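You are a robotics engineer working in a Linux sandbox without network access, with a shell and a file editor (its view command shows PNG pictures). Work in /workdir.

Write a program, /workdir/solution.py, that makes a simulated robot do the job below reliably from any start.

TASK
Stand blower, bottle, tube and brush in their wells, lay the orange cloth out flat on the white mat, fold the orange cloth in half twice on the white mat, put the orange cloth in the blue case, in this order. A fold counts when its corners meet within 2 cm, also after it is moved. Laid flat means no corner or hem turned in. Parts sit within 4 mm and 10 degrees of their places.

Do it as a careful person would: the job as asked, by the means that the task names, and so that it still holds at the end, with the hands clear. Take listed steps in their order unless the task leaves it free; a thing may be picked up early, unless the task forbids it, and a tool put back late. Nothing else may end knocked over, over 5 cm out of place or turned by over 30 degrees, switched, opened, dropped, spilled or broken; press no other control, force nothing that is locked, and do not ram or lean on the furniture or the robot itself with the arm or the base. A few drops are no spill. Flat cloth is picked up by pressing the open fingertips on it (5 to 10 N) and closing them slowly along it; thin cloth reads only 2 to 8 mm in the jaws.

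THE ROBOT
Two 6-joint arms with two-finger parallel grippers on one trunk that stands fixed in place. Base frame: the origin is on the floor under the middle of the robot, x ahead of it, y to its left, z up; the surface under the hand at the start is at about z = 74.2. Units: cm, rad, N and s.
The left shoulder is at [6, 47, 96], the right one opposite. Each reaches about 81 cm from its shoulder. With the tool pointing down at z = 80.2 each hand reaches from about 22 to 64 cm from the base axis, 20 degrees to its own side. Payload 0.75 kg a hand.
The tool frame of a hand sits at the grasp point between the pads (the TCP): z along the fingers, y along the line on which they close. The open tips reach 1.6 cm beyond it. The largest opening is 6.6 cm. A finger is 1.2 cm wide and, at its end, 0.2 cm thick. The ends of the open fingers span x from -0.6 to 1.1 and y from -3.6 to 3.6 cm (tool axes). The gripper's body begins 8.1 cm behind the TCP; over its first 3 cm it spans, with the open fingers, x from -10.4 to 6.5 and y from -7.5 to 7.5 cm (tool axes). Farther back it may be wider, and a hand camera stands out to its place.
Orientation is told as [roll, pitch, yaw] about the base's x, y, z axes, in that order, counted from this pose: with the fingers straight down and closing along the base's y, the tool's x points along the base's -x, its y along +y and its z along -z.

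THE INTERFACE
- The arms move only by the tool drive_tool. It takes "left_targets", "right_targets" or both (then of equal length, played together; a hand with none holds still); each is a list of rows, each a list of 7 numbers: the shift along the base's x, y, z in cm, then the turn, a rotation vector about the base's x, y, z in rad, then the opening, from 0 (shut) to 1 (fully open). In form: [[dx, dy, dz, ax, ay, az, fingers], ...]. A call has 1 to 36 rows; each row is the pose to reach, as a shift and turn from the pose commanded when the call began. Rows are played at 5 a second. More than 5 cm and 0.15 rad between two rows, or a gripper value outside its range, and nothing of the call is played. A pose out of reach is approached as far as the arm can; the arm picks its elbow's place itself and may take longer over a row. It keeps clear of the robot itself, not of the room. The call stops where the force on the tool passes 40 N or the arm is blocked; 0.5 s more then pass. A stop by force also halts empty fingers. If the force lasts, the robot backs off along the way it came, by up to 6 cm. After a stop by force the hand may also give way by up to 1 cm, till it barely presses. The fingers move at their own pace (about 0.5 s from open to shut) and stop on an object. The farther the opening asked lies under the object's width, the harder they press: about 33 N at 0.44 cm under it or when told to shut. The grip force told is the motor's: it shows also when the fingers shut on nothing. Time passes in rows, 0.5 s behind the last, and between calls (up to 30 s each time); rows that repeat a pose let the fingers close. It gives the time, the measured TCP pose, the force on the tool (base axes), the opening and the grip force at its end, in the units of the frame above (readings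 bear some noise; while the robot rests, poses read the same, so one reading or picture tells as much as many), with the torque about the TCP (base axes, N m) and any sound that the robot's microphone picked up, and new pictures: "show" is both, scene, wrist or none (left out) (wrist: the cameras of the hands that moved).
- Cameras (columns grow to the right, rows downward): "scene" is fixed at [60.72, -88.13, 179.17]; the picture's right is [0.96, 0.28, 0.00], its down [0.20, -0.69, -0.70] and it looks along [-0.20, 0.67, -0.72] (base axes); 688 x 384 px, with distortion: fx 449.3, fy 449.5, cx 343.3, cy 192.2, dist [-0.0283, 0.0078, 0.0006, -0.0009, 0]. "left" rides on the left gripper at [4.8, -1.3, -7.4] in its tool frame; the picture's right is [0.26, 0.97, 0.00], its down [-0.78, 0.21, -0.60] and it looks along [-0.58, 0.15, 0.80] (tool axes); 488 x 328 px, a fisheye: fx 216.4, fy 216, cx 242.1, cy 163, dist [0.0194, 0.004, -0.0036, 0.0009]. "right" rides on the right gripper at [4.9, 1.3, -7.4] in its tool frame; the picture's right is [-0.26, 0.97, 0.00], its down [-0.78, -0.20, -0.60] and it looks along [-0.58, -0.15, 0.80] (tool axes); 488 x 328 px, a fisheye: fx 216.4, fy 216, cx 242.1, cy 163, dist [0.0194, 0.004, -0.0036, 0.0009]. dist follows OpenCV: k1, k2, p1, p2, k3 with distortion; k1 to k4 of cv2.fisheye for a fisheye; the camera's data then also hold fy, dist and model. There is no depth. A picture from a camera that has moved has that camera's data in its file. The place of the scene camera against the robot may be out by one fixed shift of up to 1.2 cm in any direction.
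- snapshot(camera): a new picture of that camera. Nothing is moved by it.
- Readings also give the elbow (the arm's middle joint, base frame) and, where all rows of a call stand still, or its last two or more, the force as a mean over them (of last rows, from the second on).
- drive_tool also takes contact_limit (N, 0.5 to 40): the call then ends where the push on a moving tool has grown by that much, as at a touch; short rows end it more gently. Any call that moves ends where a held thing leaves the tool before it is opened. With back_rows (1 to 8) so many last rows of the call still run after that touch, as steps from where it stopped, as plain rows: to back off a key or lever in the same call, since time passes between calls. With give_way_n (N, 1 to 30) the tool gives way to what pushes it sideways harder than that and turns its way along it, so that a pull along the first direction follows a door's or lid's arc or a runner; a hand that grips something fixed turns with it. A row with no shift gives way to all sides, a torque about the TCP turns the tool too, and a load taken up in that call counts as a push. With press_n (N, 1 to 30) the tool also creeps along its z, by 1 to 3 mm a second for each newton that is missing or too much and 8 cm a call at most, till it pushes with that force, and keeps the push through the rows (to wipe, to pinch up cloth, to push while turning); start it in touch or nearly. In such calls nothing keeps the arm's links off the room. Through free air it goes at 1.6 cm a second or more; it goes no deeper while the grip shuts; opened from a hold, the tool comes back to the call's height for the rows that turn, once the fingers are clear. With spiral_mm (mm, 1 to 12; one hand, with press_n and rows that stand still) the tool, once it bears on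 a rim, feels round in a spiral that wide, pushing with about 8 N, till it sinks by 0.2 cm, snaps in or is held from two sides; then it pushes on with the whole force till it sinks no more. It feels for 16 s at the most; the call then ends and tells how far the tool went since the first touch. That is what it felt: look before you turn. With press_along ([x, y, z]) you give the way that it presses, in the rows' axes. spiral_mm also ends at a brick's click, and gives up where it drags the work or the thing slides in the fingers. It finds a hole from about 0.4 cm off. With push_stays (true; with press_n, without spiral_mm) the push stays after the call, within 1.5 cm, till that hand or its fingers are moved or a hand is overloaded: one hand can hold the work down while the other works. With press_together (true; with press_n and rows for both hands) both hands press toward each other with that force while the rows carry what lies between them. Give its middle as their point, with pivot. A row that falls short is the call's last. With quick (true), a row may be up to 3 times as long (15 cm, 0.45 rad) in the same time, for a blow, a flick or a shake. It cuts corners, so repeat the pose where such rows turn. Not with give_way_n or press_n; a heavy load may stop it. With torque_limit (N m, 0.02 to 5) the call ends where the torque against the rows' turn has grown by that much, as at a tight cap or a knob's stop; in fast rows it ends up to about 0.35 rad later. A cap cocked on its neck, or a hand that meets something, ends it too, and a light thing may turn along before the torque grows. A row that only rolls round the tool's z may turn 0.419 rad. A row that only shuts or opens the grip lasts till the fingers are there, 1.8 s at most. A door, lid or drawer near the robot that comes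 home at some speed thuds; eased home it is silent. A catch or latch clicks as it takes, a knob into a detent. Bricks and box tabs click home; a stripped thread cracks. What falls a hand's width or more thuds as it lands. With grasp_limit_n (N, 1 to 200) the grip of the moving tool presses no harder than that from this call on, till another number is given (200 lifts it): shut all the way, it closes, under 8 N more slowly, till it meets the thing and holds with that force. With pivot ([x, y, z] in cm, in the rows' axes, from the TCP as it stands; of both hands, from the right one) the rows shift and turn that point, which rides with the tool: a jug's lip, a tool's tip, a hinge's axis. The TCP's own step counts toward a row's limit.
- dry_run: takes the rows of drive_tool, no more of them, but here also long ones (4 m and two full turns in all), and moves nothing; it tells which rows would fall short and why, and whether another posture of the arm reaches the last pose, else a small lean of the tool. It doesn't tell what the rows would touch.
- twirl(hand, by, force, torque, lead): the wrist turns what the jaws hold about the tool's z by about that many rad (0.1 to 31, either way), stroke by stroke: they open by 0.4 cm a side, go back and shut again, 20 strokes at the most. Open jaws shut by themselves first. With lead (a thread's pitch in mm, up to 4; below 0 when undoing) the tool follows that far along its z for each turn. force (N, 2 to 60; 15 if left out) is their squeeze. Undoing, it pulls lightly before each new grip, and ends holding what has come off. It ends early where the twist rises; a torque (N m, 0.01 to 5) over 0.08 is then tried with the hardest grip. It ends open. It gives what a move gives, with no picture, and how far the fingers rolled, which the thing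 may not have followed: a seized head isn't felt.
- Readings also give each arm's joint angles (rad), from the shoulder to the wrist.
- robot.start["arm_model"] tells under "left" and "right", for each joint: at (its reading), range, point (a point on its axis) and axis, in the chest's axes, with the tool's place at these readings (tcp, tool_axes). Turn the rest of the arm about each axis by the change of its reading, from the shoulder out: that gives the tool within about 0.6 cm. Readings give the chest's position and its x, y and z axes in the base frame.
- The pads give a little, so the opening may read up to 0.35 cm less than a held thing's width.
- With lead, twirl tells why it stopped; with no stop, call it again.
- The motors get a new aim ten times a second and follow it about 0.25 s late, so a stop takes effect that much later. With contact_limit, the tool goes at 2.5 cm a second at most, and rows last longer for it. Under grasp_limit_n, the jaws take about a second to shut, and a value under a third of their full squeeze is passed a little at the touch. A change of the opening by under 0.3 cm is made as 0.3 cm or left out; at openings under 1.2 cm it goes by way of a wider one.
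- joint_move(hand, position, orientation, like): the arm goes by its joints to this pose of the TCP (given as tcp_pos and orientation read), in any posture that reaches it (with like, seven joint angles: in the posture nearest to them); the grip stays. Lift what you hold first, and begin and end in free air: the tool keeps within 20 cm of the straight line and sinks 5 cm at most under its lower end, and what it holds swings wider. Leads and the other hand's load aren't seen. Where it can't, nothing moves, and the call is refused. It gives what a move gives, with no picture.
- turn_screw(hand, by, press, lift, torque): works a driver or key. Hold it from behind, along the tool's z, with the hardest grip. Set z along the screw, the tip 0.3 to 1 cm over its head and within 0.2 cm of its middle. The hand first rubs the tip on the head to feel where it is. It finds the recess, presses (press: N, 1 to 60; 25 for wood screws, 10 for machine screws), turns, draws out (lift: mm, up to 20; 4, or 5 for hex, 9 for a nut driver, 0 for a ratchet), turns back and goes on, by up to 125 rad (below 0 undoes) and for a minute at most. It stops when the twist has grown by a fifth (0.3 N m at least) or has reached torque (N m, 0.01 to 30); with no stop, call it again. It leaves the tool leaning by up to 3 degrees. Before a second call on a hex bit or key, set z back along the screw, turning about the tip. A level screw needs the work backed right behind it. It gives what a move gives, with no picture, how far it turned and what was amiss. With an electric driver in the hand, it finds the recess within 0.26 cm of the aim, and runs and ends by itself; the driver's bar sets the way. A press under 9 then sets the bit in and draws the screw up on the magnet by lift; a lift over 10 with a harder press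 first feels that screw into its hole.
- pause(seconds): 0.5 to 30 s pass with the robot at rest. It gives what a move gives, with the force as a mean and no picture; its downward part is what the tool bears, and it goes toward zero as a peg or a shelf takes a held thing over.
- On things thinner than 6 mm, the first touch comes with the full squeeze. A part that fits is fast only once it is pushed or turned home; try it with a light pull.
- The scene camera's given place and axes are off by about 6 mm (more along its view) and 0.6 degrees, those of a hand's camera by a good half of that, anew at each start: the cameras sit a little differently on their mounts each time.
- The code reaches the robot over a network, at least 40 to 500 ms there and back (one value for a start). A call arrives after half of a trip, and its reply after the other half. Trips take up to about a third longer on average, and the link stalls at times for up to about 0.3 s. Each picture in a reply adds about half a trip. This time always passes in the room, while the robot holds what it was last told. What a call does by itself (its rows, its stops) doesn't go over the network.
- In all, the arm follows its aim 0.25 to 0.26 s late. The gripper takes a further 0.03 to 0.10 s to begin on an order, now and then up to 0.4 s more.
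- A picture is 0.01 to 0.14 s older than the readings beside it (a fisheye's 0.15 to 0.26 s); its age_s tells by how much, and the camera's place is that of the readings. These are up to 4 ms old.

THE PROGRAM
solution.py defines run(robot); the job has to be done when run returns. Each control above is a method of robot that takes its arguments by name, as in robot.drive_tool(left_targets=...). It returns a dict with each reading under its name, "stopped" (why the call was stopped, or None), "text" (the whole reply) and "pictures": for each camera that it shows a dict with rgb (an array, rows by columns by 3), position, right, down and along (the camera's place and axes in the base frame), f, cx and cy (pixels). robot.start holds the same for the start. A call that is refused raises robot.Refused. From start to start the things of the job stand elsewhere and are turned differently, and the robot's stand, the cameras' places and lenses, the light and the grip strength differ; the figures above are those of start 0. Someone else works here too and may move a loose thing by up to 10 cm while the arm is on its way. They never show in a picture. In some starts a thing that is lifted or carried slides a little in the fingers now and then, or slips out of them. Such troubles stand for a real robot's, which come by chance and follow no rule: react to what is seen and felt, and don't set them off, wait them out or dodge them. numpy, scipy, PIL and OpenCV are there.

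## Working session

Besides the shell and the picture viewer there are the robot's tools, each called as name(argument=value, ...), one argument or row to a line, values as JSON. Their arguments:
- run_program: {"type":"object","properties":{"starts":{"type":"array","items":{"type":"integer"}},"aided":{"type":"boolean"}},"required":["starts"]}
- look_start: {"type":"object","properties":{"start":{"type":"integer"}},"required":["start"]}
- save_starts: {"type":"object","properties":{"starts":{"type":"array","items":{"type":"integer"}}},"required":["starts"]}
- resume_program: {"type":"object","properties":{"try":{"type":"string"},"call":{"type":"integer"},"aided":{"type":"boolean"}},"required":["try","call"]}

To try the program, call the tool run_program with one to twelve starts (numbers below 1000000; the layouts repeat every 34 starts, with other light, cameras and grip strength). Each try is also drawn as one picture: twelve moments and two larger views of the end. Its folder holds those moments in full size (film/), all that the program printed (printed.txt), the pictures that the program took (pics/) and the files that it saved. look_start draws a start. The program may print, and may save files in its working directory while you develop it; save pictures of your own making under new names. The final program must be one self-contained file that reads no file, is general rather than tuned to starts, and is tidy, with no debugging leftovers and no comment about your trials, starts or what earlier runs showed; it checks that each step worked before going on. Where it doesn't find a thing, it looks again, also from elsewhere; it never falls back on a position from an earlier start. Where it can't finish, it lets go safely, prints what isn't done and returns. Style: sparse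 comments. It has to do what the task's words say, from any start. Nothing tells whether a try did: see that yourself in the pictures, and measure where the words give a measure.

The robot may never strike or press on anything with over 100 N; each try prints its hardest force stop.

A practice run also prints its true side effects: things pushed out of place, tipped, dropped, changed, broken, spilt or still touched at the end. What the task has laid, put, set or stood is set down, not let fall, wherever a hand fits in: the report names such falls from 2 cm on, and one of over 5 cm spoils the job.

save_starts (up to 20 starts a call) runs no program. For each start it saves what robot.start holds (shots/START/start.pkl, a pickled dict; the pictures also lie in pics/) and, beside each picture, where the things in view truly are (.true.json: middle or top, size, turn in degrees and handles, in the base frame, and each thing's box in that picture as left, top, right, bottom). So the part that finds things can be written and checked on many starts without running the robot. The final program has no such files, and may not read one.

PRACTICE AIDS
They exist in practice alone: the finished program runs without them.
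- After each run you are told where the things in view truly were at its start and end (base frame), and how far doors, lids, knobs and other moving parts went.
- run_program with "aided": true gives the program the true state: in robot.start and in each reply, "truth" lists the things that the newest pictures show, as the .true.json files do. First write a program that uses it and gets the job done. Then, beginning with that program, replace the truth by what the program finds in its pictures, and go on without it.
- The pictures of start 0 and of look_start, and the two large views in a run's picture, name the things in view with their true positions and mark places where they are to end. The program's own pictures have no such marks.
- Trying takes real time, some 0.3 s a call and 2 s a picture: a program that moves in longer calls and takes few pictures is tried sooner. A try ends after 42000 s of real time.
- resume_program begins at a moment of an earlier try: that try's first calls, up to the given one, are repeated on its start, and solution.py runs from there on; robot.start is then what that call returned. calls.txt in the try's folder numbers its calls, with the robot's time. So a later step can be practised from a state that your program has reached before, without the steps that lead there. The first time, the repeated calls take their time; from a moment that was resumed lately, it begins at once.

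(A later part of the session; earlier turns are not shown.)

```bash
cd /workdir && sed -n 1,260p src/f_cloth.py
```

```text
# ---------------------------------------------------------------- handling cloth

FOREARM = 30.3
HAND_BALLS = np.array([(-8, 0, -11, 2.5), (-4, 0, -11, 2.5), (4.5, 0, -9, 2.5), (0, 5, -10.5, 2.5), (0, -5, -10.5, 2.5),
                       (0, 0, -12, 3.5), (0, 0, -18, 4), (0, 0, -4.5, 2.5), (0, 0, -1, 1.5)])
HAND_CROSS = np.array([*itertools.product((-11, 6.5), (-3, 3), (-8.1, -13)), *itertools.product((-3.5, 3.5), (-7.5, 7.5), (-8.1, -13)),
                       *itertools.product((-4.5, 4.5), (-4.5, 4.5), (-16, -20)), (7.5, 0, -6.5)])


def hand_balls(pose):
    return np.c_[pose[0] + HAND_BALLS[:, :3] @ pose[1].T, HAND_BALLS[:, 3]]


def balls_gap(a, b):
    return np.min(norm(a[:, None, :3] - b[:, :3]) - a[:, 3:] - b[:, 3])


def arms_gap(poses):
    """How near the two hands come to each other, or to the other's forearm."""
    balls = []
    for arm, (p, R) in poses.items():
        wrist = p + R @ TIP - HAND_LENGTH * R[:, 2]
        out = wrist - arm.shoulder
        elbow = wrist - out / 2 + np.sqrt(max(FOREARM**2 - out @ out / 4, 0)) * unit(np.cross(out, np.cross(UP, out)))
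        balls.append(np.r_[hand_balls((p, R)), np.linspace([*wrist, 4.5], [*elbow, 4.5], 9)])
    return balls_gap(*balls)


class Grip:
    """Where the open fingertips come down on the cloth, the bearing on which they close, and how they shift meanwhile."""

    def __init__(self, point, closing, width, drift=np.zeros(3), lean=np.zeros(3), slope=0.0):
        self.point, self.closing, self.width = at_height(point, MAT_Z), closing, width
        self.drift, self.lean, self.slope = drift, lean, slope
        self.pose = None


class ClothHands(ItemHands):
    """Looks at the cloth, pinches it and lets go of it."""

    def __init__(self, robot):
        super().__init__(robot)
        self.cloth_at = self.outline = None
        self.misses = 0
        self.wary = True

    def cloth_views(self, centre, height):
        """Pictures from two sides, by both hands where both get there."""
        poses = {arm: self.viewpoint(arm, centre, height, -arm.side * np.pi / 2 - bearing(centre - arm.shoulder), 0.7, 0.37)
                 for arm in self.arms if abs(centre[1]) < 22}
        if poses and None not in poses.values() and arms_gap(poses) > 2:
            self.move({arm: [arm.raised(arm.pose, 86 - arm.pose[0][2]), pose] for arm, pose in poses.items()},
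                      dict.fromkeys(poses, 1.0), step=3.5, rest=2)
            return [self.look(arm) for arm in self.arms]
        arm = min(self.arms, key=lambda arm: norm(centre - arm.shoulder))
        return [view for swing in (0.6, -0.6) if (view := self.look_at(arm, centre, height - 5, swing))]

    def see_cloth(self, height=37.0):
        places = [self.cloth_at] + [self.mat.point(x, y) for x, y in ((-8, 35), (0, 0), (12, 35), (-5, -30))]
        for centre in [place for place in places if place is not None]:
            try:
                outline = Outline(self.cloth_views(centre, height), centre)
                if norm((outline.centre - centre)[:2]) > 9:
                    outline = Outline(self.cloth_views(outline.centre, height), outline.centre)
                if not outline.whole:
                    aim = outline.centre + (0.5, 0.2, 0) * (outline.unseen[len(outline.unseen) // 2] - outline.centre)
                    outline = Outline(outline.views + self.cloth_views(aim, height), outline.centre)
            except Lost:
                continue
            self.cloth_at, self.outline = outline.centre, outline
            note(self, outline)  #D
            return outline
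        raise Trouble("the cloth is nowhere to be seen")

    def can_take(self, arm, grip):
        pose = grip.pose = (arm.level_hand if grip.width else arm.hand)(grip.point, grip.closing, grip.lean)
        return (bool(pose) and self.room(pose, HAND_CROSS) > 1 and arm.reaches(pose, arm.raised(pose, 5))
                and max(hand_gap(pose, grip.width, self.obstacles()), balls_gap(hand_balls(pose), self.obstacles()) - 1.5 - grip.width / 2) > 0.5)

    def bear_down(self, rows, press=4, **options):
        """Plays rows of (shift, opening) while the fingertips press on the table."""
        targets = {arm.name + "_targets": [[*map(float, shift), 0.0, 0.0, 0.0, float(grip)] for shift, grip in steps]
                   for arm, steps in rows.items()}
        for arm, steps in rows.items():
            arm.grip = steps[-1][1]
        return self.call("drive_tool", **targets, press_n=press, press_along=[0, 0, -1], **options)["stopped"]

    def land(self, arms, press=4):
        for _ in range(5):
            before = {arm: arm.tip[2] for arm in arms}
            self.bear_down({arm: [(np.zeros(3), arm.grip)] * 4 for arm in arms}, press)
            if all(before[arm] - arm.tip[2] < 0.04 or arm.force[2] > press + 1.5 for arm in arms):
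                break

    def hover(self, grips, helper=()):
        """Brings the hands over their grips, and a helping hand over its pose, and sees whether the cloth is still there."""
        if not all(grip.pose or self.can_take(arm, grip) for arm, grip in grips.items()):
            raise OutOfReach("the cloth is out of reach")
        goals = {arm: arm.raised(pose, 10) for arm, pose in [(arm, grip.pose) for arm, grip in grips.items()] + [*dict(helper).items()]}
        if len(goals) == 1:
            self.take_turn(*goals)
        ways = [arm.sweep(arm.pose, goal, np.linspace(0.1, 0.9, 9)) for arm, goal in goals.items()]
        if len(goals) == 2 and min(arms_gap(dict(zip(goals, poses))) for poses in zip(*ways)) < 1.5:
            self.park(*goals)
            self.move({arm: [(arm.shoulder + (aside := rot(0.4 * arm.side * UP)) @ (p - arm.shoulder) + 5 * UP, aside @ R)]
                       for arm, (p, R) in goals.items()}, step=3)
        self.move({arm: [goal] for arm, goal in goals.items()}, dict.fromkeys(goals, 1.0), step=3)
        self.wary = not (self.wary and any(self.outline.moved_in(self.look(arm)) for arm in grips))
        if not self.wary:
            raise Lost("the cloth is not where it was")

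    def touch_down(self, grips, press, within=1.0):
        """Presses the fingertips, both bearing alike, on the cloth."""
        tips = {arm: grip.point + abs(grip.slope) * grip.width / 2 * UP for arm, grip in grips.items()}
        axes = {arm: rot(grip.slope * heading(grip.closing - np.pi / 2)) @ grip.pose[1] for arm, grip in grips.items()}

        def above(height):
            return {arm: [(tips[arm] + height * UP - axes[arm] @ TIP, axes[arm])] for arm in grips}

        for _ in range(3):
            self.move(above(2.5), {arm: grip.width / FULL_OPEN for arm, grip in grips.items()}, step=2)
            self.move(above(0.5), step=1.2)
            self.land(grips, press)
            miss = {arm: at_height(arm.tip - grip.point, 0.0) for arm, grip in grips.items()}
            log("  down", *[np.r_[miss[a][:2], slope(a), a.tip[2], a.force[2]] for a in grips])  #D
            tilt = {arm: (arm.slope - grip.slope) * (grip.width > 0) for arm, grip in grips.items()}
            if all(abs(tilt[arm]) < 0.014 + 0.15 * abs(grip.slope) and norm(miss[arm]) < within for arm, grip in grips.items()):
                return
            for arm in grips:
                tips[arm] = tips[arm] - 0.8 * miss[arm]
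                axes[arm] = rot(0.8 * tilt[arm] * np.cross(UP, axes[arm][:, 1])) @ axes[arm]

    def pinch(self, grips, press=4, squeeze=15, thickness=0.07, within=0.4):
        self.touch_down(grips, press, within)
        shares = np.r_[np.linspace(0, 1, 7)[1:], 1, 1]
        for _ in range(4):
            gaps = {arm: arm.opening * (arm.opening > 1.2) for arm in grips}
            stopped = self.bear_down({arm: [(s * gaps[arm] / grip.width * grip.drift, (1 - s) * gaps[arm] / FULL_OPEN) for s in shares]
                                      for arm, grip in grips.items()}, press, grasp_limit_n=squeeze)
            log("  closing", stopped, [(a.opening, self.reading[a.name + "_grasp_force"]) for a in grips])  #D
            if not stopped:
                break
        self.call("pause", seconds=1.0)
        rel(self, "  pinched")  #D
        if any(arm.opening < thickness for arm in grips):
            self.misses += 1
            self.unpinch(grips)
            raise Lost("the cloth did not come between the fingers")

    def unpinch(self, grips):
        """Opens the fingers on the table, so that they draw the pinched place smooth again."""
        self.land(grips, 3)
        shares = np.r_[np.linspace(0, 1, 7)[1:], 1]
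        rows = {}
        for arm, grip in grips.items():
            back = -rot(UP * (arm.closing - grip.closing)) @ grip.drift
            rows[arm] = [(s * back, s * grip.width / FULL_OPEN) for s in shares]
        self.bear_down(rows, 3, grasp_limit_n=200)
        self.lift_off(grips)

    def lift_off(self, arms):
        self.move({arm: [(arm.pose[0] + 1.5 * UP, arm.pose[1]), arm.raised(arm.pose, 6)] for arm in arms}, step=1.5)

    def fingertips(self, arm, track):
        """The grips with which the shut fingers can follow this track on the table without turning."""
        farthest = max(track, key=lambda point: norm(point - arm.shoulder))
        along = arm.radial_hand(farthest)[1][:, 2]
        for roll in (0, np.pi / 2, -np.pi / 2):
            grips = [Grip(point, bearing(farthest - arm.shoulder) + np.pi / 2 + roll, 0.0, lean=unit(at_height(along, 0.0)) * np.arccos(-along[2]))
                     for point in (*track[::4], farthest, track[-1])]
            if all(self.can_take(arm, grip) for grip in grips):
                yield grips[0]

    def shove(self, options, press=4, relax=False):
        """Follows the first of these tracks that are within reach with pressed fingertips, which move all layers alike."""
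        for tracks, grips in ((tracks, dict(zip(tracks, grips))) for tracks in options
                              for grips in itertools.product(*itertools.starmap(self.fingertips, tracks.items()))):
            if len(grips) == 1 or arms_gap({arm: grip.pose for arm, grip in grips.items()}) > 1.5:
                break
        else:
            raise OutOfReach("the cloth is out of reach")
        self.hover(grips)
        self.touch_down(grips, press)
        self.cloth_at = self.cloth_at + np.mean([track[-1] - track[0] for track in tracks.values()], 0)
        tell(self, "on")  #D
        ends = {arm: arm.tip + track[-1] - track[0] for arm, track in tracks.items()}
        self.bear_down({arm: [(point - track[0], 0.0) for point in [*track[1:], track[-1]]] for arm, track in tracks.items()}, press)
        tell(self, "shoved"); log("  ends", *[(arm.tip - track[-1])[:2] for arm, track in tracks.items()], *[a.force for a in grips])  #D
        if relax:
            self.bear_down({arm: [(0.8 * at_height(arm.tip - end, 0.0), 0.0)] * 2 for arm, end in ends.items()}, press)
        self.lift_off(grips)

    def release(self, sweeps):
        """Opens a little and smooths the pinched place down along each hand's sweep."""
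        self.fingers(dict.fromkeys(sweeps, 0.3), grasp_limit_n=200)
        self.trace({arm: [(arm.tip + sweep + rise * UP, arm.closing) for rise in (0, 7)] for arm, sweep in sweeps.items()}, step=1.0)

    def draw(self, routes, **options):
        """Moves hands that hold cloth."""
        stopped = self.trace(routes, **options)
        if stopped or any(arm.opening < 0.04 for arm in routes):
            log("  draw", stopped, [a.opening for a in routes])  #D
            raise Lost("the cloth has slipped")

    def drop_safely(self):
        """Lays down on the mat whatever cloth is still in a hand."""
        holding = [arm for arm in self.arms if arm.grip == 0 and arm.opening > 0.04]
        empty = [arm for arm in self.arms if arm not in holding]
        if empty:
            self.park(*empty)
            self.fingers(dict.fromkeys(empty, 1.0), grasp_limit_n=200)
        if holding:
            middle = np.mean([arm.tip for arm in holding], 0)
            high = max(middle[2], MAT_Z + 14)
            for x, y in ((-8, 2), (-2, 8), (0, 14)):
                place = self.mat.point(x, y * sum(arm.side for arm in holding), 1.5)
                stations = at_height(middle, high), at_height(place, high), place
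                with contextlib.suppress(OutOfReach):
                    self.trace({arm: [(arm.tip + station - middle, arm.closing) for station in stations] for arm in holding})
                    break
            else:
                self.move({arm: [(at_height(arm.pose[0], high), arm.pose[1])]
                           + [arm.radial_hand(self.mat.point(-5, 12 * arm.side, z)) for z in (14, 1.5)] for arm in holding})
            self.fingers(dict.fromkeys(holding, 0.6), grasp_limit_n=200)
            self.lift_off(holding)
            self.cloth_at = self.mat.point(-4, 0)


# ---------------------------------------------------------------- spreading the cloth

# a swing that throws the hanging cloth out behind the hands: how far they are short of their goal, and how high
SWING = (19, 31.5), (31, 31.5), (20, 25), (15, 15), (11, 11), (6, 7)
RAISING = (8, 0), (20, 0.3), (28, 0.65), (33, 1)


class Hang:
    """Where both hands are while the cloth hangs between them, to be laid down away from the robot (way 1) or towards it (-1)."""

    def __init__(self, mat, grips, turns, way):
        self.mat, self.grips, self.turns, self.way = mat, grips, turns, way
        left, right = (grip.point + grip.drift for grip in grips.values())
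        self.first, self.half = (left + right) / 2, norm(left - right) / 2 - 0.5
        self.skew, self.aside = wrap(bearing(left - right) - np.pi / 2 - mat.yaw), 0.0

    def at(self, x, z, share=1.0):
        """Each hand's point and closing, this share of the way from the grips to a hem held at x across the mat."""
        centre = at_height(self.first + share * (self.mat.point(x, self.aside) - self.first), MAT_Z + z)
        across = heading(self.mat.yaw + np.pi / 2 + (1 - share) * self.skew)
        places = {}
        for arm, grip in self.grips.items():
            inset = 1.3 + (grip.width - 0.6) * np.cos(grip.closing + self.turns[arm] - self.mat.yaw) ** 2
            places[arm] = (centre + arm.side * self.half * across - share * self.way * inset * self.mat.R[:, 0],
                           grip.closing + share * self.turns[arm])
        return places

    def poses(self, *place):
        return {arm: arm.hand(*hold) for arm, hold in self.at(*place).items()}
```

```bash
cd /workdir && sed -n 260,500p src/f_cloth.py
```

```text
    def keep_off(self, balls, end):
        """Shifts the lay to the left till the right hand stays clear of these balls."""
        arm = [*self.grips][1]
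        for self.aside in np.arange(0, 8, 0.5):
            holds = [(self.at(end - back * self.way, z)[arm], out) for back, z, out in ((11, 9, 0), (6, 6, 0), (0, 0, 3))]
            if all(hand_gap(arm.hand(point - out * self.mat.R[:, 1], closing), 4.0, balls) > 0 for (point, closing), out in holds):
                return

    def gap(self):
        return min(arms_gap({arm: grip.pose for arm, grip in self.grips.items()}), arms_gap(self.poses(-16, 0)) - 4 * (self.half > 10.5),
                   *[arms_gap(self.poses(0, z, share)) for z, share in RAISING])


class Spreader(ClothHands):
    """Hangs the cloth by its likeliest corners and lays it down, again and again, till it lies flat."""

    def __init__(self, robot):
        super().__init__(robot)
        self.stale = 0  # how often a nearly flat cloth has been laid again without being turned
        self.held_line, self.repeats = self.left.shoulder, 0  # the middle of the line by which it was last hung, and how often
        self.strokes = np.zeros(5)

    def corner_grips(self, arm, outline, vertex, toward):
        """Ways to pinch a vertex. Cloth rises in a fold when the fingers close along a hem; on the bias it only shrinks."""
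        width = 3.6 + 0.7 * (self.misses % 3)
        grips = []
        for way in sorted(vertex.ways, key=lambda way: -way @ toward, reverse=self.misses % 2 == 1):
            inward = np.cross(UP, way) * np.sign(cross(vertex.outward, way))
            point = vertex.point + (width / 2 + 0.7 + 1.3 / np.tan(np.clip(vertex.angle, 0.7, 1.8))) * way + 1.3 * inward
            grips += [Grip(point, bearing(way) + flip, width, width / 2 * way) for flip in (0, np.pi)]
        for skew in np.arange(1, 13) * np.pi / 6 + np.pi / 3:
            grips.append(Grip(vertex.point - 3.4 * vertex.outward, bearing(vertex.outward) + skew, 5.2))
        for rank, grip in enumerate(grips):
            grip.rank = min(rank // 2, 3)
            if outline.depth(grip.point)[0] > 0.6 and self.case.gap(grip.point) > 4 and self.can_take(arm, grip):
                yield grip

    @staticmethod
    def twist(arm, point, closing):
        return wrap(closing - np.pi / 2 - bearing(point - arm.shoulder))

    def turns_freely(self, arm, grip, stations):
        """Whether the wrist can follow to these (point, turn)."""
        start = self.twist(arm, grip.point, grip.closing) + bearing(grip.point - arm.shoulder)
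        return all(abs(start + turn - bearing(point - arm.shoulder)) < 2.65 for point, turn in [(grip.point, 0)] + stations)

    def drape(self, outline, vertex):
        """The left hand hangs the cloth by one corner and draws it out across the mat; gives whether it could."""
        arm = self.left
        end = next((p for y in np.arange(-11, 10) if norm(((p := self.mat.point(-6, y)) - arm.shoulder)[:2]) < 66), self.mat.point(-6, 10))
        start = self.mat.point(-6, min(self.mat.local(end)[1] + 55, 47))
        turn = wrap(self.mat.yaw - np.pi / 2 - bearing(vertex.outward))
        for grip, turn in itertools.product(self.corner_grips(arm, outline, vertex, -vertex.outward), (turn, turn - 2 * np.pi * np.sign(turn))):
            early = turn - np.clip(turn, -1, 1)
            if self.turns_freely(arm, grip, [(start, early), (end, turn)]):
                break
        else:
            return False
        log("drape", outline.vertices.index(vertex), grip.rank, self.mat.local(grip.point), grip.closing, turn)  #D
        self.hover({arm: grip})
        self.pinch({arm: grip})
        early, late, way = grip.closing + early, grip.closing + turn, unit(end - start)
        self.draw({arm: [(grip.point + 12 * UP, grip.closing), (start + 42 * UP, early)]}, step=2.5)
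        self.cloth_at = end - 17 * way
        self.draw({arm: [(start + 4 * way + 36 * UP, early), (start + 22 * way + 25 * UP, late),
                         (end - 7 * way + 4 * UP, late), (end + 0.6 * UP, late)]})
        self.unpinch({arm: grip})
        return True

    def lay_plan(self, outline, a, b):
        """How the left hand takes vertex a and the right hand b, or None."""
        line = b.point - a.point
        turn = wrap(self.mat.yaw - np.pi / 2 - bearing(line))
        if abs(turn) > 1.9:
            return None
        way = -np.sign(cross(line, outline.centre - a.point))
        options, turns = [], {}
        for arm, vertex in zip(self.arms, (a, b)):
            turns[arm] = turn + np.clip(wrap(self.mat.yaw + np.arctan2(arm.side, way) - bearing(vertex.outward) - turn), -1.2, 1.2)
            stations = [(self.mat.point(x, 11 * arm.side), turns[arm]) for x in (-20, 15)]
            options.append([grip for grip in self.corner_grips(arm, outline, vertex, arm.side * line) if self.turns_freely(arm, grip, stations)][:4])
        hangs = [Hang(self.mat, dict(zip(self.arms, grips)), turns, way) for grips in itertools.product(*options)]
        return min([hang for hang in hangs if hang.gap() > 1.5], default=None,
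                   key=lambda hang: sum(grip.rank for grip in hang.grips.values()) - 0.1 * min(hang.gap(), 8))

    def lay(self, hang, taut):
        """Swings the cloth out and lays it down. The hands come down inwards, which keeps the held corners from turning
        under, and then open on the mat while they draw the hem straight."""
        def along(*places, **options):
            self.draw({arm: [hang.at(*place)[arm] for place in places] for arm in self.arms}, **options)

        grips, way, across = hang.grips, hang.way, self.mat.R[:, 1]
        self.hover(grips)
        self.pinch(grips)
        self.cloth_at = self.mat.centre
        along(*[(0, z, share) for z, share in RAISING])
        while hang.half < 17 and not taut:
            hang.half += 0.6
            along((0, 33), step=0.5)
            reached, pull = (self.left.tip - self.right.tip) @ across / 2, (self.right.force - self.left.force) @ across / 2
            log("   pull", hang.half, reached, pull)  #D
            if pull > 9 or (pull > 3 and reached < hang.half - 0.25):
                hang.half = reached - 0.5
                break
        near, far = max(STAND_X + 4.5 - self.mat.centre[0], -28), min(66.5 - self.mat.centre[0], FAR_WALL - 9)
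        end = min(self.mat.local(self.flat_place())[0] + 15 * way, far - 1)
        hang.keep_off(self.obstacles(), end)
        self.held_line = self.mat.point(end, hang.aside)
        along((end - 7 * way, 31.5), rest=4)
        swing = [hang.poses(np.clip(end - back * way, near, far), z) for back, z in SWING]
        self.follow({arm: [poses[arm] for poses in swing] for arm in grips}, rest=0, quick=True)
        along((end - 2 * way, 4), (end, 2.8))
        hang.half -= np.clip((arms_gap(hang.poses(end, 0)) - 1) / 2, 0, 2)
        along((end, 0.6), step=0.8)
        self.land(grips, 2)
        self.bear_down({arm: [(5 * share * arm.side * across, min(1, 1.5 * share) * grip.width / FULL_OPEN)
                              for share in np.r_[np.linspace(0.1, 1, 10), 1]] for arm, grip in grips.items()}, 2, grasp_limit_n=200)
        self.lift_off(grips)

    def haul(self, outline):
        """Lifts the cloth by any place that a hand can take and brings it to the mat."""
        inside = outline.grid.xy[::14, ::14][outline.mask[::14, ::14]]
        places = sorted(at_height(inside, MAT_Z), key=lambda place: norm(place - outline.centre))
        for place, arm, swing in itertools.product(places, self.arms, (0, 0.7, -0.7, 1.4, -1.4)):
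            grip = Grip(place, bearing(place - arm.shoulder) + np.pi / 2 + swing, 5.0)
            if outline.depth(place)[0] > 2 and self.can_take(arm, grip) and hand_gap(grip.pose, grip.width, self.case.spheres()) > 0.5:
                log("haul", arm.name, place)  #D
                self.hover({arm: grip})
                self.pinch({arm: grip}, press=7)
                self.draw({arm: [(place + 32 * UP, grip.closing)]})
                return self.drop_safely()
        raise Trouble("the cloth is out of reach")

    def flat_place(self):
        return self.mat.point(np.clip(45 - self.mat.centre[0], -2.5, 2.5), 0)

    def square_up(self, outline):
        """On its own side, each hand draws the corner that leads the way to where the flat cloth belongs."""
        starts = outline.centre + 0.8 * (outline.quad() - outline.centre)
        goals = self.flat_place() + 0.41 * SIDE * np.array([(-1, -1, 0), (1, -1, 0), (1, 1, 0), (-1, 1, 0)]) @ self.mat.R.T
        self.strokes[4] += 1
        leading = {arm: far if (goals - starts)[[near, far], 0].sum() > 0 else near for arm, near, far in ((self.left, 3, 2), (self.right, 0, 1))}
        self.shove({arm: np.linspace(starts[i], goals[i], 12) + inset * unit(outline.centre - starts[i]) for arm, i in leading.items()}
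                   for inset in (0, 2, 4))

    def short_hem(self, outline):
        """The side that most needs smoothing, or None."""
        dents = outline.dents()[0]
        short = (28.7, 30, 28.7, 30) - np.minimum(outline.sides(), 29) + max(820 - outline.area, 0) / 30
        need = np.maximum(short - (0.7, 1.7, 0.7, 1.7) * self.strokes[:4], np.maximum(dents, np.roll(dents, -1)) - 0.9 - 0.2 * self.strokes[:4])
        return min(np.flatnonzero((need > 0) & (self.strokes[:4] < 2)), key=lambda side: (self.strokes[side], -need[side] - side % 2), default=None)

    def smooth(self, outline):
        """Both hands stroke a hem that lies short out to its corners."""
        side, corners = self.short_hem(outline), outline.quad()
        side = V.pop("side", side)  #D
        self.strokes[side] += 1
        ends = corners[list(((0, 1), (2, 1), (2, 3), (3, 0))[side])]
        middle, inward = ends.mean(0), np.cross(UP, unit(corners[side - 3] - corners[side]))
        options = []
        for arm, way in zip(self.arms, unit(ends - middle)):
            tracks = (middle + np.linspace((SIDE / 2 - 5.4) * way + inward, SIDE / 2 * way, 9) + inset * inward - short * way
                      for short, inset in sorted(itertools.product((0, 3.5, 7), (1, 2.5, 4, 6, 8)), key=sum))
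            options.append(list(itertools.islice((track for track in tracks if any(self.fingertips(arm, track))), 3)))
        log("  stroke", side, [o and ((o[0][0] - middle) @ inward, norm(o[0][0] - middle)) for o in options])  #D
        try:
            self.shove((dict(zip(self.arms, pair)) for pair in itertools.product(*options)), relax=True)
        except OutOfReach:
            self.strokes[side] = 9

    def corner_rises(self, outline):
        """How high the corners of the flat cloth stand: seen low along a hem, a raised tip lies beyond the outline."""
        corners, rises = outline.quad(), []
        poses = {arm: self.viewpoint(arm, middle, 14.5, outline.yaw() - arm.side * np.pi / 2 - bearing(middle - arm.shoulder), 0.22, 0.2)
                 for arm, middle in ((self.left, corners[2:].mean(0)), (self.right, corners[:2].mean(0)))}
        if None in poses.values():
            return np.zeros(4)
        self.move({arm: [pose] for arm, pose in poses.items()}, step=3, rest=2)
        views = {arm: self.look(arm) for arm in self.arms}
        self.move({arm: [arm.raised(pose, 8)] for arm, pose in poses.items()}, step=3)
        for corner, arm in zip(corners, (self.right, self.right, self.left, self.left)):
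            grid = Grid(corner, 4.5, 0.1)
            cloth = ndimage.binary_opening(is_orange(grid.draw(views[arm], views[arm].colours(), MAT_Z + 0.1)), iterations=2)
            rim = at_height(grid.xy[cloth & ~ndimage.binary_erosion(cloth)], MAT_Z)
            rises.append(np.max(-outline.depth(rim), initial=0))
        rise_note(self, outline, views, rises)  #D
        return np.array(rises)

    def was_held(self, a, b):
        return norm((a.point + b.point) / 2 - self.held_line) < 4.5

    def pair_score(self, outline, a, b):
        """How much is to be gained by holding two vertices, and whether they are seen to be the ends of a straight hem."""
        line = b.point - a.point
        apart = norm(line)
        in_line = min(max(way @ line for way in a.ways), -min(way @ line for way in b.ways)) > 0.96 * apart
        hem = in_line and abs(apart - SIDE) < 2
        depths = cross(unit(line), outline.grid.xy[outline.mask] - a.point[:2])
        beyond = np.mean(depths > 0)
        score = (a.score + 0.15) * (b.score + 0.15) * np.exp(-abs(apart - SIDE) / 15 - min(beyond, 1 - beyond) / 0.25)
        if hem:
            # the swing opens what is turned in at the far end, but not along the sides
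            filled = np.sum(np.abs(depths) < 24) * outline.grid.step**2 / (24 * SIDE)
            score *= 3 + 6 * min(filled, 1) ** 10
        if apart > SIDE + 2 and outline.area > 380:
            score *= 0.25
        if abs(line @ self.mat.R[:, 1]) > 0.7 * apart:
            score *= 0.3**self.stale
        if self.was_held(a, b) and outline.area < 540:
            score *= 0.2**self.repeats
        return score * (1 if beyond > 0.5 else 2), hem

    def turn_over(self, outline):
        """A corner that is turned under can only be stroked out once it lies on top."""
        self.spread_once(outline, over=True)

    def turn_round(self, outline):
        """Lays the cloth anew by a side hem."""
        self.stale = 4
        self.spread_once(outline)

    def spread_once(self, outline, over=False):
        self.strokes = np.zeros(5)
        couples = [(a, b) for a, b in itertools.permutations(outline.vertices, 2) if norm(a.point - b.point) > 15 and outline.area > 260]
        for (score, hem), a, b in sorted([(self.pair_score(outline, a, b), a, b) for a, b in couples], key=lambda option: -option[0][0]):
            hang = self.lay_plan(outline, a, b)
            if hang:
                log("lay", outline.vertices.index(a), outline.vertices.index(b), score, hem, [g.rank for g in hang.grips.values()], hang.skew, hang.way, self.stale)  #D
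                if over:
                    hang.way = -hang.way
                repeats = 1 + self.repeats * self.was_held(a, b)
                self.lay(hang, hem)
                self.repeats = repeats
                self.stale = self.stale + 1 if outline.area > 540 and abs(hang.skew) < 0.8 else 0
                return
        vertices = outline.vertices if self.case.gap(outline.centre) > 0 else []
        for vertex in sorted(vertices, key=lambda v: -(v.score + 0.2) * norm(v.point - outline.centre) ** 2):
            if self.drape(outline, vertex):
                return
        self.haul(outline)
```

```bash
cd /workdir && cat src/e_outline.py; cat rise.py; cat fromflat.py; cat show.sh
```

```text
# ---------------------------------------------------------------- seeing cloth

SIDE = 29.8
# after no, one and two folds: least and most area, shortest and longest sides, deepest dent
SHAPES = ((805, 920, (27.5, 31.5), 1.2),
          (390, 470, ([13.2, 13.2, 28, 28], [15.9, 15.9, 31, 31]), 1.3),
          (180, 245, (12.8, 16.1), 1.5))


def is_orange(rgb):
    red, green, blue = np.moveaxis(rgb, -1, 0)
    clipped = red > 238
    return np.maximum(red - green, clipped * (red - blue)) > 0.085 * (rgb.sum(-1) + 20)


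class Vertex:
    """A place where the outline turns sharply; it may be a corner of the cloth or only the end of a fold."""

    def __init__(self, outline, index):
        self.index = index
        self.point = outline.at(index)
        self.ways, self.runs, lines, bends = [], [], [], []
        for sense in (1, -1):
            points = outline.at(index + sense * np.arange(3, 14))
            way = np.linalg.svd(points - points.mean(0))[2][0]
            way *= np.sign(way @ (points[-1] - points[0]))
            self.ways.append(way)
            lines.append(points.mean(0))
            bends.append(np.abs(cross(way, points - points.mean(0))).max())
            self.runs.append(outline.straight_run(index, sense))
        self.angle = np.arccos(np.clip(self.ways[0] @ self.ways[1], -1, 1))
        self.outward = -unit(self.ways[0] + self.ways[1])
        tip = lines[0] + self.ways[0] * cross(lines[1] - lines[0], self.ways[1]) / (cross(*self.ways) + 1e-6)
        self.blunt, self.bend = norm(tip - self.point), max(bends)
        self.score = np.exp(-((self.angle - np.pi / 2) / 0.3) ** 2 - (self.blunt / 0.8) ** 2 - (self.bend / 0.25) ** 2)


class Outline:
    """The outline of the cloth on the table, counterclockwise, as some pictures agree on it."""

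    STEP = 0.25

    def __init__(self, views, centre):
        self.views = views
        self.grid = Grid(centre, 42, 0.14)
        cloth, bare = np.any([self.cover(view) for view in views], 0)
        mask = cv2.morphologyEx((cloth & ~bare).astype(np.uint8), cv2.MORPH_CLOSE, np.ones((3, 3)))
        contours = cv2.findContours(mask, cv2.RETR_EXTERNAL, cv2.CHAIN_APPROX_NONE)[0]
        self.area = max(map(cv2.contourArea, contours), default=0) * self.grid.step**2
        if self.area < 50:
            raise Lost("the cloth is not in sight")
        contour = max(contours, key=cv2.contourArea)
        self.mask = cv2.drawContours(np.zeros_like(mask), [contour], -1, 1, -1) > 0
        self.centre = at_height(self.grid.xy[self.mask].mean(0), MAT_Z)
        self.unseen = at_height(self.grid.xy[ndimage.binary_dilation(self.mask, iterations=2) & ~cloth & ~bare], MAT_Z)
        self.whole = len(self.unseen) < 25
        points = ndimage.gaussian_filter1d(self.grid.origin + self.grid.step * contour[:, 0, ::-1], 1.2, axis=0, mode="wrap")
        if cross(points, np.roll(points, -1, 0)).sum() < 0:
            points = points[::-1]
        length = np.r_[0, np.cumsum(norm(np.diff(points, axis=0)))]
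        self.points = at_height(np.c_[[np.interp(np.arange(0, length[-1], self.STEP), length, c) for c in points.T]].T, MAT_Z)
        ahead, behind = (unit(np.roll(self.points, shift, 0) - self.points) for shift in (-7, 7))
        sharpness = np.where(cross(ahead, behind) > 0, (ahead * behind).sum(1), -1)
        peaks = (sharpness > -0.8) & (sharpness == ndimage.maximum_filter1d(sharpness, 13, mode="wrap"))
        self.vertices = [Vertex(self, index) for index in np.flatnonzero(peaks)]

    def cover(self, view):
        """Where the picture shows cloth, and where it shows that there is none."""
        rgb = self.grid.draw(view, view.colours(), MAT_Z + 0.1)
        orange = is_orange(rgb)
        return orange, ~orange & ((rgb.max(-1) > 85) | (greenness(rgb) > 0.06))

    def moved_in(self, view):
        return np.sum(ndimage.binary_erosion(self.mask, iterations=9) & self.cover(view)[1]) * self.grid.step**2 > 14

    def at(self, index):
        return self.points[index % len(self.points)]

    def straight_run(self, index, sense):
        """For how many steps from this point on the outline stays about straight."""
        points = self.at(index + sense * np.arange(int(SIDE / self.STEP) + 4))
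        for count in range(8, len(points), 2):
            chord = points[count] - points[0]
            if np.abs(cross(unit(chord), points[:count] - points[0])).max() > 0.3 + 0.03 * norm(chord):
                break
        return count - 2

    def depth(self, points):
        """How far points lie inside the outline."""
        contour = self.points[:, :2].astype(np.float32)
        return np.array([cv2.pointPolygonTest(contour, (float(x), float(y)), True) for x, y, _ in np.atleast_2d(points)])

    def quad(self, yaw=0.0):
        """Where straight lines fitted to the four sides meet, counterclockwise from the near right."""
        corners = at_height(cv2.boxPoints(cv2.minAreaRect(self.points[:, :2].astype(np.float32))), MAT_Z)
        middle = corners.mean(0)
        corners = np.array(sorted(corners, key=lambda corner: wrap(bearing(corner - middle) - yaw)))
        for _ in range(2):
            lines = []
            for a, b in zip(corners, np.roll(corners, -1, 0)):
                share, inside = (self.points - a) @ (b - a) / norm(b - a) ** 2, cross(unit(b - a), self.points - a)
                near = self.points[(np.abs(share - 0.5) < 0.42) & (inside < 4)]
                if len(near) < 8:
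                    return corners
                fit = cv2.fitLine(near[:, :2].astype(np.float32), cv2.DIST_L1, 0, 0.01, 0.01).ravel()
                lines.append((at_height(fit[2:], MAT_Z), at_height(fit[:2], 0.0)))
            corners = np.array([p + u * cross(q - p, v) / (cross(u, v) + 1e-6) for (p, u), (q, v) in zip(lines[-1:] + lines, lines)])
        return corners

    def corners(self):
        """As quad, but told by the outline close to each corner."""
        quad, corners = self.quad(), []
        for corner, *neighbours in zip(quad, np.roll(quad, 1, 0), np.roll(quad, -1, 0)):
            near = self.points[norm(self.points - corner) < 3.5] - corner
            corners.append(corner + sum(np.percentile(near @ way, 80) * way for way in unit(corner - np.array(neighbours))))
        return np.array(corners)

    def sides(self):
        """The lengths of the right, far, left and near side."""
        return norm(np.roll(self.quad(), -1, 0) - self.quad())

    def yaw(self):
        near_right, far_right, far_left, near_left = self.quad()
        return bearing(far_right + far_left - near_right - near_left)

    def long_bearing(self):
        """The bearing of the long sides, between ahead to the right and back to the left."""
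        return (self.yaw() + np.pi / 2 * (np.argmax(self.sides()) % 2) + np.pi / 4) % np.pi - np.pi / 4

    def dents(self):
        """How far the outline falls short of its four corners, and of its sides at the most."""
        corners = self.quad()
        along = np.vstack([np.linspace(a, b, 21)[2:-2] for a, b in zip(corners, np.roll(corners, -1, 0))])
        return -self.depth(corners), -self.depth(along).min()

    def is_folded(self, times):
        """Whether this is the outline of the whole cloth, a half or a quarter of it, with nothing turned in or standing out."""
        least, most, (short, long), dent = SHAPES[times]
        sides, (corners, along) = np.sort(self.sides()), self.dents()
        return least < self.area < most and corners.max() < dent and along < dent + 0.3 and np.all(sides > short) and np.all(sides < long)
def iron(c,places,inside,width,slope,press):
    grips={}
    for arm,(p,out) in places.items():
        gs=[Grip(p-inside*out,bearing(s*out),0.01,out,slope=s*slope) for s in (1,-1)]
        grips[arm]=min([g for g in gs if c.can_take(arm,g)],key=lambda g:abs(c.twist(arm,g.point,g.closing)))
    c.wary=False; c.hover(grips); c.touch_down(grips,press,0.4); tell(c,'T on')
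    for a in grips: near(c,'on',a)
    c.bear_down({a:[(s*width/2*g.drift,s*width/FULL_OPEN) for s in (.2,.4,.6,.8,1,1,1)] for a,g in grips.items()},press,grasp_limit_n=200); tell(c,'T open')
    for a in grips: near(c,'open',a)
    if V.get('wait'): c.call('pause',seconds=V['wait'])
    c.lift_off(grips); tell(c,'T off')
    for a in grips: near(c,'off',a)
def run(robot):
    V.update(popq()); log('SEEN 0 VARIANT',V); e=Exp(robot,'/workdir/runs/%s/packed'%V['state'])
    def body(c):
        c.cloth_at=c.mat.centre
        for ix,*a in V['do']:
            o=c.see_cloth(); q=o.corners(); tell(c,'T start')
            iron(c,{(c.right if i<2 else c.left):(q[i],unit(q[i]-o.centre)) for i in ix},*a)
    record(e.c,robot,body)
def run(robot):
    V.update(popq()); log('SEEN 0 VARIANT',V); e=Exp(robot,'/workdir/runs/%s/packed'%V['state'])
    def body(c):
        c.cloth_at=c.mat.point(-2,0); n=V.get('folds',0); c.creased=V.get('creased',True)
        for _ in range(8):
            o=c.see_cloth(37-5*n); log('   shape',n,o.sides(),*o.dents(),'CALL',c.ncalls); rel(c,'   true')
            if n==V.get('till',2): return
            f,n=c.next_step(o,n) if n else (c.first_fold,1); log('STEP',f.__name__)
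            if n==0: return
            f(o)
            if V.get('nocrease'): c.creased=True
    record(e.c,robot,body)
def bend(c,grips,first,span,way,across):
    L,R=c.arms; f,s,z=V['bend']; m=first-2*way
    c.move({L:[L.hand(m+span/2*across+z*UP,grips[L].closing,-s*across-f*way)],R:[R.hand(m-span/2*across+2*UP,grips[R].closing,.6*across)]},step=1.2,rest=3); tell(c,'bent'); near(c,'bent',L)
#!/bin/bash
cd /workdir; f=""
python3 -c "
from PIL import Image; Image.new('RGB',(8,8)).save('v/a.png')"
for r in "$@"; do d=$(ls -d runs/${r}*|head -1); echo == $d; grep -vE "^SEEN [1-9]|^SEEN 0 [0-9]|closing|pinched mid|^ *[~^]+$" $d/log.txt | grep -E "${G:-.}" | sed -E 's/ own .*//; s/ top [0-9.]* .*$//' | cut -c1-190; [ -f $d/sheet.png ] && f="$f $d/sheet.png"; done
[ -n "$f" ] && python3 mont.py 1 ${S:-1} $f
```

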